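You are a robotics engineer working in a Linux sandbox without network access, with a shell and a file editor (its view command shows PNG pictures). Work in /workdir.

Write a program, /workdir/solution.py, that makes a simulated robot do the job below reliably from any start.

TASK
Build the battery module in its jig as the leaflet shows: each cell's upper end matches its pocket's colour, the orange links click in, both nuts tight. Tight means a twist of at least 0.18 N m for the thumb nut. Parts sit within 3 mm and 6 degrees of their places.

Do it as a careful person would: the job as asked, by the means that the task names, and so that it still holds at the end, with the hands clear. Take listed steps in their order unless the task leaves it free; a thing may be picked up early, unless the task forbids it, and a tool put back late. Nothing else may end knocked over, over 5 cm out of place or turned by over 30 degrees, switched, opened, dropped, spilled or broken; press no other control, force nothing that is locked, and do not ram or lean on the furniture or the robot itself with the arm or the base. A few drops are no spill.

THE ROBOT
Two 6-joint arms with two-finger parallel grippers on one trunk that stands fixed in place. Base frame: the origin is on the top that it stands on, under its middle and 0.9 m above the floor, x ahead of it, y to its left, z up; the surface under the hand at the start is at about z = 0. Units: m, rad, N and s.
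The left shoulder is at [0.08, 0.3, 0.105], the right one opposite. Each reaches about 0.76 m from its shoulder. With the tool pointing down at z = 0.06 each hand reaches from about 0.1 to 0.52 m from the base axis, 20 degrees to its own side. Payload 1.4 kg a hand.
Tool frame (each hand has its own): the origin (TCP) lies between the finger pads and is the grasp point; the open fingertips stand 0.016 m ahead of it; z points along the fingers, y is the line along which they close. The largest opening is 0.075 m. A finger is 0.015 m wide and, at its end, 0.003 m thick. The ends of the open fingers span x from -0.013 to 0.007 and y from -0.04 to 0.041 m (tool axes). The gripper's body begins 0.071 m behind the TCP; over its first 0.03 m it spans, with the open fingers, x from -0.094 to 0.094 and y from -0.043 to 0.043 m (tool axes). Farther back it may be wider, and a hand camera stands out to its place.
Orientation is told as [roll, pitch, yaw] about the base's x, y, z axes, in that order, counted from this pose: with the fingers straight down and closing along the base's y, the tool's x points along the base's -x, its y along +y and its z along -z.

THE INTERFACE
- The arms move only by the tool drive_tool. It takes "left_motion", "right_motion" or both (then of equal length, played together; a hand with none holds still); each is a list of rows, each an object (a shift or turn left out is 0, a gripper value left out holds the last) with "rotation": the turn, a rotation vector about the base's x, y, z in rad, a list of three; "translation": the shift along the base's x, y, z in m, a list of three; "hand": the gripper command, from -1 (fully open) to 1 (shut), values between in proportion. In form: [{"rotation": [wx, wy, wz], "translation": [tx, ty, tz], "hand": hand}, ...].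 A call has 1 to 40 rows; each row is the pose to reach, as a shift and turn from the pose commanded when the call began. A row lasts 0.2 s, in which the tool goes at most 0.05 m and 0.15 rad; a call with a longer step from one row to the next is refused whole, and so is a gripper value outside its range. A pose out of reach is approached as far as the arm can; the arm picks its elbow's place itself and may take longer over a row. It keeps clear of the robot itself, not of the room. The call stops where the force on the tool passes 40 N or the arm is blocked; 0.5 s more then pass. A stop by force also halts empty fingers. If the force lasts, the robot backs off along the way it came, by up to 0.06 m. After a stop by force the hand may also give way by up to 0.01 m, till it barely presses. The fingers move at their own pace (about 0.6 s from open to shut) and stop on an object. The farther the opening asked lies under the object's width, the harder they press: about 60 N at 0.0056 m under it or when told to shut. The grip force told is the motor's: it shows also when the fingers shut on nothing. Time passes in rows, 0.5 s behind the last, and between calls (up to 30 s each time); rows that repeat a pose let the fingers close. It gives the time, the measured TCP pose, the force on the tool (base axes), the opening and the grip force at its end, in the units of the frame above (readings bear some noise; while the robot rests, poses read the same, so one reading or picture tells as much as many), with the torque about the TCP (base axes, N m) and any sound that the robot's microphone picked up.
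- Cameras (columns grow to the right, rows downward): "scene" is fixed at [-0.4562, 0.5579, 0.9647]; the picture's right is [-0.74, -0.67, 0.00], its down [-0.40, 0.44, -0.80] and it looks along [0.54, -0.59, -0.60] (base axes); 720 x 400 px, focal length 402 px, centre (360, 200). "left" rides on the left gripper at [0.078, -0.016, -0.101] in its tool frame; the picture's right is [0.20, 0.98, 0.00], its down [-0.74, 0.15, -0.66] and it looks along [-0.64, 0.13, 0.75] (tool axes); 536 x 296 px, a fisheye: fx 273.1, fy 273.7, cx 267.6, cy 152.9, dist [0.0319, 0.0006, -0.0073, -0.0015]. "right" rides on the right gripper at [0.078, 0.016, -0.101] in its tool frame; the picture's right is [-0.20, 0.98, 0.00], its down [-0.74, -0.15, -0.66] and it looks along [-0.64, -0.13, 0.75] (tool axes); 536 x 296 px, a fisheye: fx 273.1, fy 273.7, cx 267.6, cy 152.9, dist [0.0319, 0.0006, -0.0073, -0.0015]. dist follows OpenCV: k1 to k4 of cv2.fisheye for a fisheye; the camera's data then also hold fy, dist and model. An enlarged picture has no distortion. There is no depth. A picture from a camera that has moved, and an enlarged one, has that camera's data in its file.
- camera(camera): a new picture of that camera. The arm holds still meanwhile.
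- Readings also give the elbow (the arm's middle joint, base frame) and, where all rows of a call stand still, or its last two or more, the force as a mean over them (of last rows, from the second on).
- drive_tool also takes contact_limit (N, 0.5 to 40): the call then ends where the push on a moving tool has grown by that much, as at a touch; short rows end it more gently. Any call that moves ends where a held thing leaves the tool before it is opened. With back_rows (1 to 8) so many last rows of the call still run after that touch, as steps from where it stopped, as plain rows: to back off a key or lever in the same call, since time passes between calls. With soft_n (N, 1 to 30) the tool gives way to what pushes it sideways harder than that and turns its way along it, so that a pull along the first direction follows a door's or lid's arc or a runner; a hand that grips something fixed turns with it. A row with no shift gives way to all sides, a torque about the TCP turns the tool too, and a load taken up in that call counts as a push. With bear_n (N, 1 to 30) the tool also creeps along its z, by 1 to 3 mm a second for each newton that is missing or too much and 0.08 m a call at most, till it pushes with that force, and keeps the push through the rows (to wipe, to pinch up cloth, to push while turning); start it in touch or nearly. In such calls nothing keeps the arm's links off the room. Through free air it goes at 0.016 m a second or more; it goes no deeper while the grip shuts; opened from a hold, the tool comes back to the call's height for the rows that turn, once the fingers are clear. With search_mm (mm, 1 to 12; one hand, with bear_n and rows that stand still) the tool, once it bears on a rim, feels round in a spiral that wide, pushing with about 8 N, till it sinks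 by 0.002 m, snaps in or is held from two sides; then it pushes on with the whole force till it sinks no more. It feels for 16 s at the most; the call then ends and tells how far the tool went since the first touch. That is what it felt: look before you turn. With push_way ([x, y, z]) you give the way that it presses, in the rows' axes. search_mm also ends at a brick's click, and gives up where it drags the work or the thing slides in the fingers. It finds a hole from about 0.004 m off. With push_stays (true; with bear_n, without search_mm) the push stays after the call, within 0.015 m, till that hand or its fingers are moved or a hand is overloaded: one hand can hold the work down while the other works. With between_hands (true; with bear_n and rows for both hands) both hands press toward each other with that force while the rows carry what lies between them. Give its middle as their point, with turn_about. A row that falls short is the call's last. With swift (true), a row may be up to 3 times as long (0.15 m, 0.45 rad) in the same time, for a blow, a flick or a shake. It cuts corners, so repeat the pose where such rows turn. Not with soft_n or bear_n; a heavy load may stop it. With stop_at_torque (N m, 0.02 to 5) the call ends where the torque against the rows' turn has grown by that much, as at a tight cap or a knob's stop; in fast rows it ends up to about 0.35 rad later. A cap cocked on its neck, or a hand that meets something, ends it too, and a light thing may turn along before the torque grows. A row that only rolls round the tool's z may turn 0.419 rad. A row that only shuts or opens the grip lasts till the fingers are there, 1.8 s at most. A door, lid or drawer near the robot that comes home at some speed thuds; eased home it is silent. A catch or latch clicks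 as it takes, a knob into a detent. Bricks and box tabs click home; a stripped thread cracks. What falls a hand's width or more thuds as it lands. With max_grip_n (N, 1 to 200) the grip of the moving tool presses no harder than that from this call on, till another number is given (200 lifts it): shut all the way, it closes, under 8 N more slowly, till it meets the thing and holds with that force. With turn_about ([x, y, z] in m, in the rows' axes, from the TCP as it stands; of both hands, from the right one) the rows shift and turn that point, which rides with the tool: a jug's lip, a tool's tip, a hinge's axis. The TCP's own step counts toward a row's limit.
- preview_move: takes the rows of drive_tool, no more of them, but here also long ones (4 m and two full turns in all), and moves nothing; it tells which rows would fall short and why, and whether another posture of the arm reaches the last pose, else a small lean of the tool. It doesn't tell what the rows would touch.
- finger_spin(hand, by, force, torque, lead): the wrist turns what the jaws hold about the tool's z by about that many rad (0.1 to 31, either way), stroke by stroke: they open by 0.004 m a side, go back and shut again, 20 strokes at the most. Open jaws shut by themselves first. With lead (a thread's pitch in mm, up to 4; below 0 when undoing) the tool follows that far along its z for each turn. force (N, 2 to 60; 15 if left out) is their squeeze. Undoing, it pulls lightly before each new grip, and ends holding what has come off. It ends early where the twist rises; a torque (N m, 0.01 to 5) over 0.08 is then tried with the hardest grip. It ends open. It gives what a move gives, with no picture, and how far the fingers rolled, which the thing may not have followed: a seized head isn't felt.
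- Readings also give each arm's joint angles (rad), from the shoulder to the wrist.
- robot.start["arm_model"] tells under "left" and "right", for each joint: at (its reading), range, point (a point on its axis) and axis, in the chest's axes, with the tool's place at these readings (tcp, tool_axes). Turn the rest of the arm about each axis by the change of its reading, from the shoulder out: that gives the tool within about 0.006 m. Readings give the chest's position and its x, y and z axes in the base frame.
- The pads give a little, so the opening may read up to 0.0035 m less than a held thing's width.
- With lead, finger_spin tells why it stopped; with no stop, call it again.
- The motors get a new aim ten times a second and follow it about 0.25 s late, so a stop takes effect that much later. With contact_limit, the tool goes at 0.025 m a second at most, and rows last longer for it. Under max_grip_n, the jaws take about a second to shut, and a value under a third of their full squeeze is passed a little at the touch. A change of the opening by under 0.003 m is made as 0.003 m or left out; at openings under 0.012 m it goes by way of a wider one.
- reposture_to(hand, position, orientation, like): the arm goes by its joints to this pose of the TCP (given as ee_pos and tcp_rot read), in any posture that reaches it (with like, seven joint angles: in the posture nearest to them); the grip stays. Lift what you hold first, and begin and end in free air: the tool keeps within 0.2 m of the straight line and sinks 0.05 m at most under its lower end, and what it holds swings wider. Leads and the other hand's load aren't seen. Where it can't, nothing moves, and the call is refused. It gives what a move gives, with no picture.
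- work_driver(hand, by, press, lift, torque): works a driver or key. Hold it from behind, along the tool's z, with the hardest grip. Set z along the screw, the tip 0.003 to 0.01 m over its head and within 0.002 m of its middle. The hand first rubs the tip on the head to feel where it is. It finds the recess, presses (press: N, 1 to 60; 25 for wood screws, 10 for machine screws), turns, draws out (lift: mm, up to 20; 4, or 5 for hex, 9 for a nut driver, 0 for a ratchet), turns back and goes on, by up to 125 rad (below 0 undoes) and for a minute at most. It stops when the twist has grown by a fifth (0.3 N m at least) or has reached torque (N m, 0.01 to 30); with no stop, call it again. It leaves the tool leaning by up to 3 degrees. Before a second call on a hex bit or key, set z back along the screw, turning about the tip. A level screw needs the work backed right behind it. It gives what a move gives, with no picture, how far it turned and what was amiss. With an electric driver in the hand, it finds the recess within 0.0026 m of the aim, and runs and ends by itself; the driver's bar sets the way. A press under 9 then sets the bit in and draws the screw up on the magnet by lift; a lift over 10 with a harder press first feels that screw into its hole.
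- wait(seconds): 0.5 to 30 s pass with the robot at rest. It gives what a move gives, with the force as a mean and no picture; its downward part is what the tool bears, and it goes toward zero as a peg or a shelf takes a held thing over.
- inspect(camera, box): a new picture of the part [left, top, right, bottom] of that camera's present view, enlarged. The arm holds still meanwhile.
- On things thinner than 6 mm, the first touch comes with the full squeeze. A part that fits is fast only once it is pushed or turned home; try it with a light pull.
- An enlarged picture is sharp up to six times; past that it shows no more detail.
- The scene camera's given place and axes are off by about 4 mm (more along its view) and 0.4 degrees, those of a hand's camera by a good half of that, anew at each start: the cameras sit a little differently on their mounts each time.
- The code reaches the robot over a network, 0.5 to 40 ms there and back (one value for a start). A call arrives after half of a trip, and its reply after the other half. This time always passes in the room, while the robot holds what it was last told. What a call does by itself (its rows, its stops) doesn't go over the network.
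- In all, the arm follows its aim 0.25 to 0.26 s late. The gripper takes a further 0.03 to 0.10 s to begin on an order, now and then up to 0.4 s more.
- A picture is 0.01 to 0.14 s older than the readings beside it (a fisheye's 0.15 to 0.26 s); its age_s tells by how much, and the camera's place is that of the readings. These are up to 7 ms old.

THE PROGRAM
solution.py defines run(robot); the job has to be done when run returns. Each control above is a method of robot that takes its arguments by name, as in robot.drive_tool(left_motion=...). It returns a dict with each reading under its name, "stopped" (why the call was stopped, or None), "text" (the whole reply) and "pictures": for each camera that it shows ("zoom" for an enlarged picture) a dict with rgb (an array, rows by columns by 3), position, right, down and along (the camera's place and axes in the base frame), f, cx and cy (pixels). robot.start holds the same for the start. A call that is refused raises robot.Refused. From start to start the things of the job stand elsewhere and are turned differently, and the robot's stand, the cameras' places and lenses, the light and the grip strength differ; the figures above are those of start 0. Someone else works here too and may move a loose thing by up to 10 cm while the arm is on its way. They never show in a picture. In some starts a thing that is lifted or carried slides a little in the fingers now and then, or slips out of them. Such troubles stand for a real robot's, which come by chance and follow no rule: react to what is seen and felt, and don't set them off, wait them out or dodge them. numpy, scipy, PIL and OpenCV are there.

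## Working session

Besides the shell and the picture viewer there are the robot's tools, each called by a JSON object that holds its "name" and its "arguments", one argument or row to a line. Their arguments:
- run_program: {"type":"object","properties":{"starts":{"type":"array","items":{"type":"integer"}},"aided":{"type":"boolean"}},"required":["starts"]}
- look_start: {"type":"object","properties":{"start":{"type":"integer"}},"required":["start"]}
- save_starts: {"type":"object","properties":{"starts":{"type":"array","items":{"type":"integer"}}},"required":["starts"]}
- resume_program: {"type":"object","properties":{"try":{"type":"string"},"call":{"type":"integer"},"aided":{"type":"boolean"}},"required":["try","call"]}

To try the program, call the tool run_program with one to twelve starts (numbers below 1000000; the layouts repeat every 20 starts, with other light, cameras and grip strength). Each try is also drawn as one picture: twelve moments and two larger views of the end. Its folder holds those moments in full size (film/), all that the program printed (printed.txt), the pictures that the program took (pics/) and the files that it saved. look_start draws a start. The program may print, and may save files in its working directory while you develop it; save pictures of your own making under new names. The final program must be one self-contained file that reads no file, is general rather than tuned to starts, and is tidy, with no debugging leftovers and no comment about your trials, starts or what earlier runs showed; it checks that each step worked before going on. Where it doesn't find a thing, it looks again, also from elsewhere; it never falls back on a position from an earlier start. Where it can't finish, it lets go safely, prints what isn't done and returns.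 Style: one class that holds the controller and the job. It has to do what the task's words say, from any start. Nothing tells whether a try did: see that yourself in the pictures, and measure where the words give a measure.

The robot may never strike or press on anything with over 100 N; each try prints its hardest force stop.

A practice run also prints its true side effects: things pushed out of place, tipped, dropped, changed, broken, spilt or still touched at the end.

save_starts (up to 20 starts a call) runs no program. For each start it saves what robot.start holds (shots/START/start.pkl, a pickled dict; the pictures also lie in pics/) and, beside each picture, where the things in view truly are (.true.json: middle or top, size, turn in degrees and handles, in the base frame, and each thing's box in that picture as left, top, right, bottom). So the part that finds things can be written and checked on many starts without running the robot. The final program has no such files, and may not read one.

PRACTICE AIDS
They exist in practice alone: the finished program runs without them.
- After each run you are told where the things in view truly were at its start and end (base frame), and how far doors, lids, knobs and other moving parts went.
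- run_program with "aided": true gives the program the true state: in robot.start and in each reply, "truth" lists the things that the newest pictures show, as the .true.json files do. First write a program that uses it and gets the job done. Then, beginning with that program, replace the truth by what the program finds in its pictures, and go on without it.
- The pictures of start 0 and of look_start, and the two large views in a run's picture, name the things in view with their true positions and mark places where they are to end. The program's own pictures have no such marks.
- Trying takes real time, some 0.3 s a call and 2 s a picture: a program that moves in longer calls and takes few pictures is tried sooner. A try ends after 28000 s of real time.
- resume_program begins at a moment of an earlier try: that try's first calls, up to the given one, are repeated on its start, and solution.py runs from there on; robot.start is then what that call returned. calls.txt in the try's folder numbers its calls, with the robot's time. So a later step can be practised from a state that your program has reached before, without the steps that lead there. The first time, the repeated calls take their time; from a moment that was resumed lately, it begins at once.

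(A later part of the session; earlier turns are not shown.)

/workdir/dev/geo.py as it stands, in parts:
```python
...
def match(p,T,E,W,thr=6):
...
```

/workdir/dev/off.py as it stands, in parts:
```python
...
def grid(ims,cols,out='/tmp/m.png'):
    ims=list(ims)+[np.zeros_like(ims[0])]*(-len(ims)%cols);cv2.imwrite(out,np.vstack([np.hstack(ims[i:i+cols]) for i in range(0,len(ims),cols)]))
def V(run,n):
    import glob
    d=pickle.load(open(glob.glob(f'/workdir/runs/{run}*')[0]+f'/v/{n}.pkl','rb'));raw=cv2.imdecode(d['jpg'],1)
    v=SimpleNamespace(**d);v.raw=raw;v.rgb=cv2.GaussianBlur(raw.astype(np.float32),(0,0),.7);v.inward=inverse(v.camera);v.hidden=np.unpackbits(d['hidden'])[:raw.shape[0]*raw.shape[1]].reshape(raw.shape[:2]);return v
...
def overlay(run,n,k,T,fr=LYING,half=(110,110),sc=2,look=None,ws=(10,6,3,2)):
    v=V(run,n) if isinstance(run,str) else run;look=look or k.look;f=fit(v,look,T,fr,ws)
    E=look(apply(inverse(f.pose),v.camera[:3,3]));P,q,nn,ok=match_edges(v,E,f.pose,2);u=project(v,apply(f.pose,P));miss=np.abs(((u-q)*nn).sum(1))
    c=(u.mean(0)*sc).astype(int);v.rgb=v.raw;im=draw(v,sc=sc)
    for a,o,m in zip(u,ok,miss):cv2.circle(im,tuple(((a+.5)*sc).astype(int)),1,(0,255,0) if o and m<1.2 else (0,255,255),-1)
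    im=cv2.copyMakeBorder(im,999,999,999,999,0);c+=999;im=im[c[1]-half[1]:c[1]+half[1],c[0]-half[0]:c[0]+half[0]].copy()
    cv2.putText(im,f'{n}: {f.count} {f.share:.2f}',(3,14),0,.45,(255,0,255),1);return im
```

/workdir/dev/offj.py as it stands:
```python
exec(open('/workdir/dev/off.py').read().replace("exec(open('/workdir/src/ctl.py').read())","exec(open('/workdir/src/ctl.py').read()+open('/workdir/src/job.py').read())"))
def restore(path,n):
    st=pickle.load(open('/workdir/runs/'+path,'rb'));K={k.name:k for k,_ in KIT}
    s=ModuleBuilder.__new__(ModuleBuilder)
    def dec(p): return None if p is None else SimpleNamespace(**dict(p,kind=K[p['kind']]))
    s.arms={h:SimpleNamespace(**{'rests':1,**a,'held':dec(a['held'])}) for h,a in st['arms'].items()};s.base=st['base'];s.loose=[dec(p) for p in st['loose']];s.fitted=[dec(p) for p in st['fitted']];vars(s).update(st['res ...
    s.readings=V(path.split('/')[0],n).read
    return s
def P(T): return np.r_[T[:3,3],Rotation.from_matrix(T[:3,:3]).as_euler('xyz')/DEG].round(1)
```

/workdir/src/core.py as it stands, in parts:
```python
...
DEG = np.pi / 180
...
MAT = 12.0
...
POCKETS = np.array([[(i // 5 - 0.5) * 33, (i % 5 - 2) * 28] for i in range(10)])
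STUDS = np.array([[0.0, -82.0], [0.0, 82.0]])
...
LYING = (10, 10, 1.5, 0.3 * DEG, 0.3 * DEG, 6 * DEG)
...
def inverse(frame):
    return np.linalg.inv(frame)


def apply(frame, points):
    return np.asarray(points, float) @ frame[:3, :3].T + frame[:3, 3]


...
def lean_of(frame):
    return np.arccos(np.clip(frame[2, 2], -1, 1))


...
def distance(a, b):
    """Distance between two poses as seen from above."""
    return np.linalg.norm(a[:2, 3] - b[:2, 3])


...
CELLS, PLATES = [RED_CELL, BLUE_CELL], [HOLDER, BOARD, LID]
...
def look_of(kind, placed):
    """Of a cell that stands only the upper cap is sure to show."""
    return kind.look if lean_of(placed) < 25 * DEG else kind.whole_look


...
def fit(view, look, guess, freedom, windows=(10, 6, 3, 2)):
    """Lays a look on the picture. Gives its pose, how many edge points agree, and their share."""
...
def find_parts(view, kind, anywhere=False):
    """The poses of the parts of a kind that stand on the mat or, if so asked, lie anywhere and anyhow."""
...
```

View /tmp/m.png

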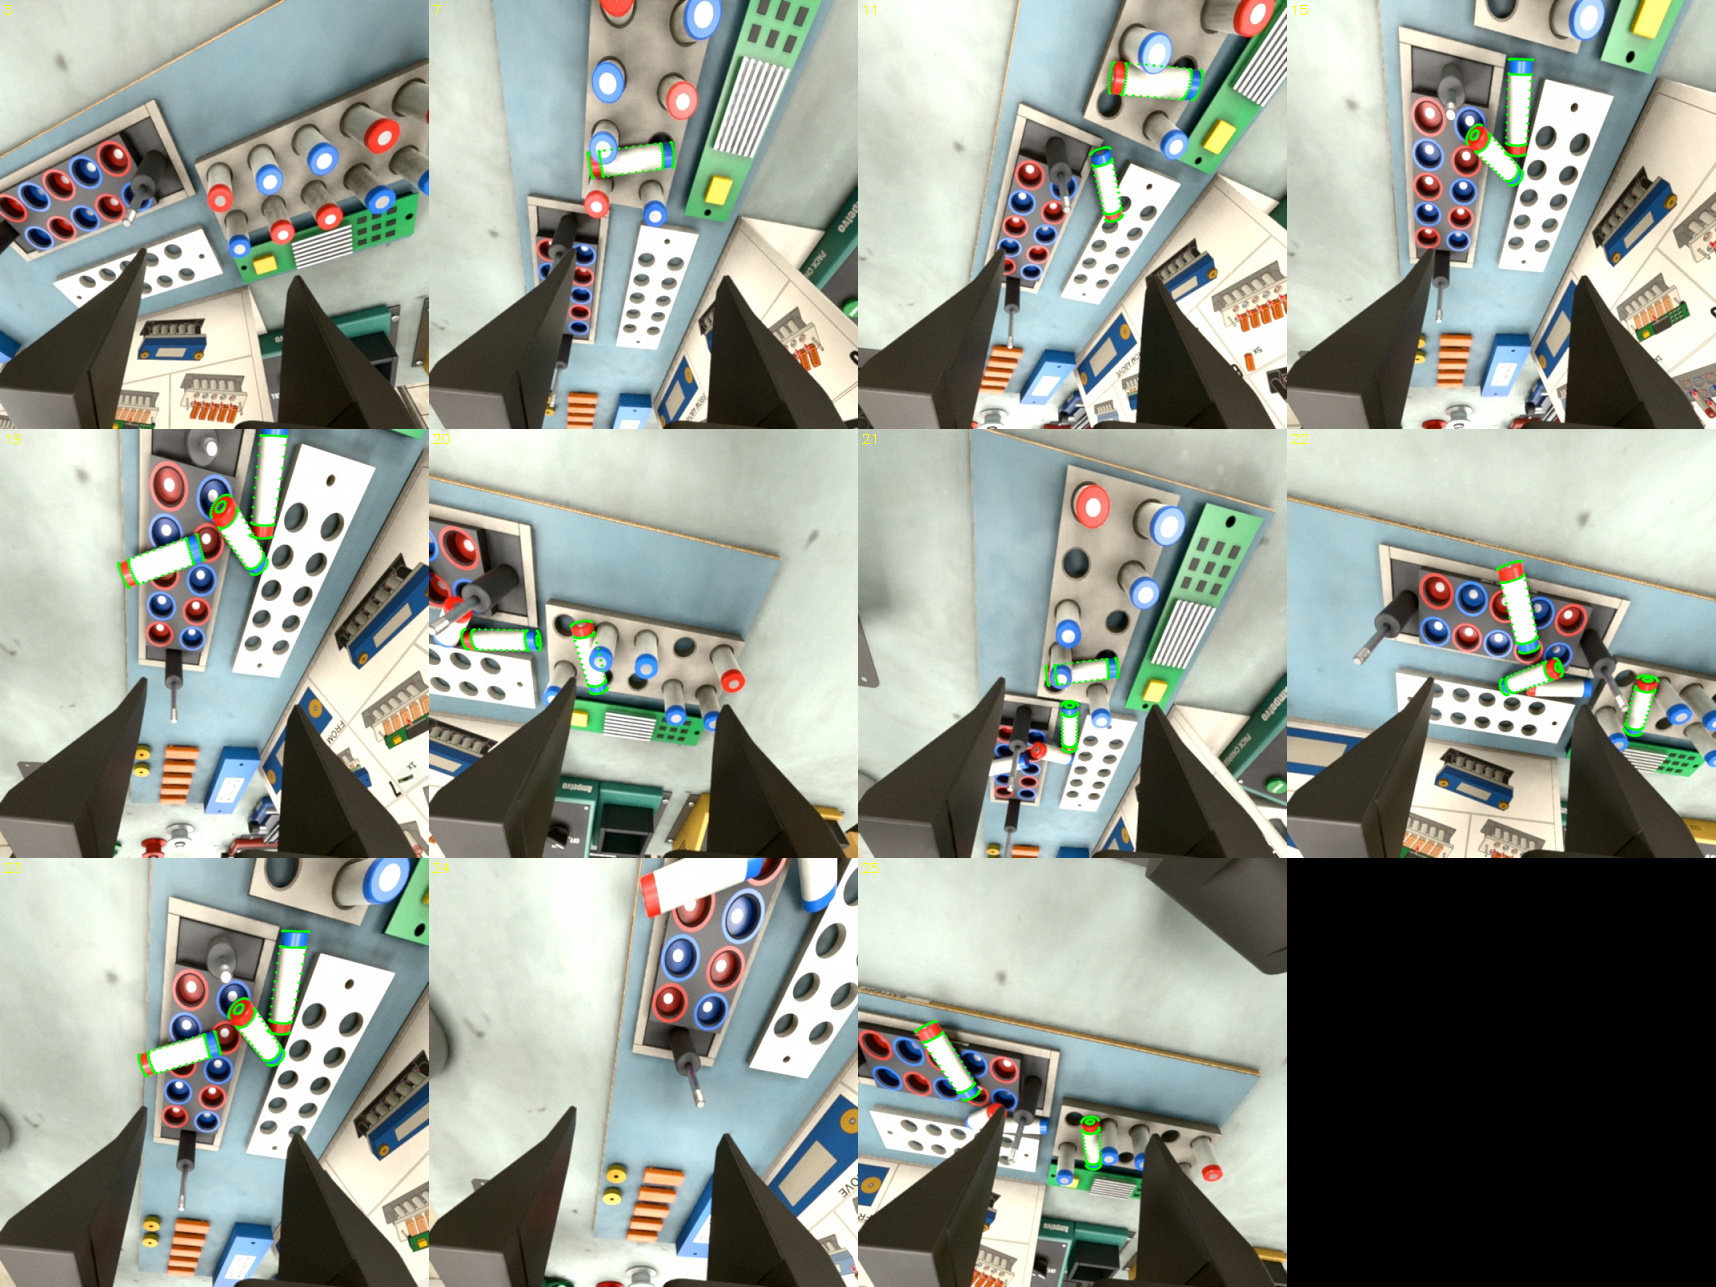

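```bash
cd /workdir; cat > dev/falsepos.py <<'E'
exec(open('/workdir/dev/offj.py').read())
import glob,re
ims=[];cnt={};tt={}
ks=[globals()[k] for k in sys.argv[2].split(',')];step=int(sys.argv[3])
for d in sorted(sum([glob.glob('/workdir/runs/'+a+'*') for a in sys.argv[1].split(',')],[])):
    run=d.split('/')[-1]
    ns=[int(m[1])-1 for l in open(d+'/dev.txt') if (m:=re.match(r'\[\d+ t\d+ p(\d+)\] noticed',l))]
    for n in ns[::step]:
        v=V(run,n)
        if 1000*v.read[v.h+'_width']<70: continue
        for k in ks:
            t=time.time();F=find_parts(v,k,True);tt.setdefault(k.name,[]).append(time.time()-t)
            for T in F:
                if distance(T,v.camera)>220 or abs(T[0,3]-v.base[0,3])>210: continue
                q=apply(inverse(v.base),T[:3,3]);on=abs(q[0])<42 and abs(q[1])<108
                seats={'link':[[0,y,72] for y in POCKETS[:5,1]],'thumb nut':[[*s,100.5] for s in STUDS],'upper holder':[[0,0,62]],'lid':[[0,0,74]],'protection board':[[0,0,74]],'red cell':[[*p,5] for p in POCKETS[::2]],'blue cell':[[*p,5] for p in POCKETS[1::2]]}[k.name]
                seated=any(np.linalg.norm(q-s)<9 for s in seats) and lean_of(T)<15*DEG
                odd=not seated and (on or lean_of(T)>3*DEG or abs(T[2,3]-MAT)>7)
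                c=cnt.setdefault(k.name,[0,0,0]);c[2 if odd else 1 if seated else 0]+=1
                if odd:
                    f=fit(v,look_of(k,T),T,LYING,(3,2))
                    if c[2]<9: print(run,n,k.name,P(T),'on' if on else '',f'{f.share:.2f}/{f.count}');ims.append(overlay(run,n,k,T,half=(110,110),sc=1 if k in PLATES else 2.3,look=look_of(k,T),ws=(3,2)))
print('normal/seated/odd',cnt,{k:round(np.mean(x),1) for k,x in tt.items()})
if ims: grid(ims[:32],8,'/tmp/m%s.png'%os.environ.get('O',''))
E
(O=1 python3 dev/falsepos.py 027_start114,027_start118,025_start33 RED_CELL,BLUE_CELL,HOLDER,LID 2 > /tmp/o1 2>&1 &  O=2 python3 dev/falsepos.py 027_start114,027_start118,025_start33 LINK,NUT,BOARD 1 >/tmp/o2 2>&1; wait); cat /tmp/o1 /tmp/o2
```

```text
025_start33 20 red cell [252.9 163.7  11.8   0.   -0.   -0.1] on 0.71/34
025_start33 57 blue cell [274.1 217.2  11.9   0.    0.    0. ] on 0.75/36
027_start114 16 red cell [245.9 156.7  45.5 -40.5  -2.2 -26.1] on 0.71/67
027_start114 16 blue cell [262.7 195.5  94.8 139.5  -2.2 -26.1] on 0.73/69
027_start114 16 blue cell [276.8 156.7  46.  -38.2  -1.2 -16.4] on 0.72/68
027_start114 56 blue cell [271.5 224.3  11.9   0.    0.   -0. ] on 0.81/39
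027_start118 20 blue cell [232.6 185.2  12.    0.    0.   -0. ] on 0.67/32
027_start118 56 blue cell [268.4 217.3  11.9   0.    0.    0. ] on 0.77/37
027_start118 81 blue cell [275.  184.   28.1  -0.    0.   -8.8] on 0.58/28
normal/seated/odd {'red cell': [40, 17, 2], 'blue cell': [63, 13, 7], 'upper holder': [7, 0, 0], 'lid': [9, 0, 0]} {'red cell': np.float64(0.7), 'blue cell': np.float64(0.7), 'upper holder': np.float64(0.1), 'lid': np.float64(0.1)}
025_start33 15 thumb nut [394.3 261.3  14.8 -94.5  -0.   86.9]  0.78/53
025_start33 17 link [ 283.5 -173.2   23.  -179.8    1.4   -0.7]  0.76/70
025_start33 18 thumb nut [ 299.7 -199.6   45.   -93.3   -0.2  -89. ]  0.86/43
025_start33 19 link [ 424.7 -104.2   86.    80.7    0.5  -90. ]  0.76/45
025_start33 20 thumb nut [ 400.3  261.1   10.8 -102.6   -0.    88.4]  0.78/53
025_start33 26 thumb nut [395.2 267.   23.3 -99.7  -0.1  88.3]  0.75/51
025_start33 32 thumb nut [396.9 260.8  13.3 -98.2  -0.1  86.7]  0.76/52
025_start33 51 thumb nut [399.6 263.1  10.3 -99.2  -0.1  88.2]  0.81/55
025_start33 51 protection board [389.7 327.3  11.4   1.1  -2.9  -0.3]  0.91/75
025_start33 92 link [ 397.8 -114.9  109.4   85.4    3.7  -87.2]  0.75/60
025_start33 92 thumb nut [ 220.6 -186.     9.1    1.9    2.9    0. ]  1.00/68
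025_start33 92 thumb nut [ 221.2 -136.9   19.  -171.3    5.2    0.4]  0.93/63
025_start33 97 link [ 284.  -211.9   21.3   -2.4   -2.4    0.7]  0.86/69
025_start33 107 link [ 284.  -212.9   19.6   -2.9   -2.9    1.6]  0.80/64
025_start33 166 link [ 357.2 -121.4  117.2  -97.2    2.   -87.7]  0.72/66
027_start114 17 link [ 283.3 -166.2   20.2 -177.9    2.2    0.5]  0.71/65
027_start114 18 link [ 282.4 -242.8   24.  -177.6   -1.8   -1.3]  0.85/53
027_start114 50 protection board [385.9 335.3  11.8   1.4  -3.4   0.1]  0.88/72
027_start118 50 protection board [382.7 330.   13.4   1.4  -3.2   0.4]  0.91/73
normal/seated/odd {'thumb nut': [62, 0, 31], 'protection board': [34, 0, 3], 'link': [80, 0, 13]} {'link': np.float64(1.0), 'thumb nut': np.float64(1.5), 'protection board': np.float64(0.1)}
```

```bash
cd /tmp; python3 -c "
import cv2,numpy as np
a=cv2.imread('m1.png');b=cv2.imread('m2.png');cv2.imwrite('m.png',np.vstack([a,b]))"
```

```text
(no output)
```

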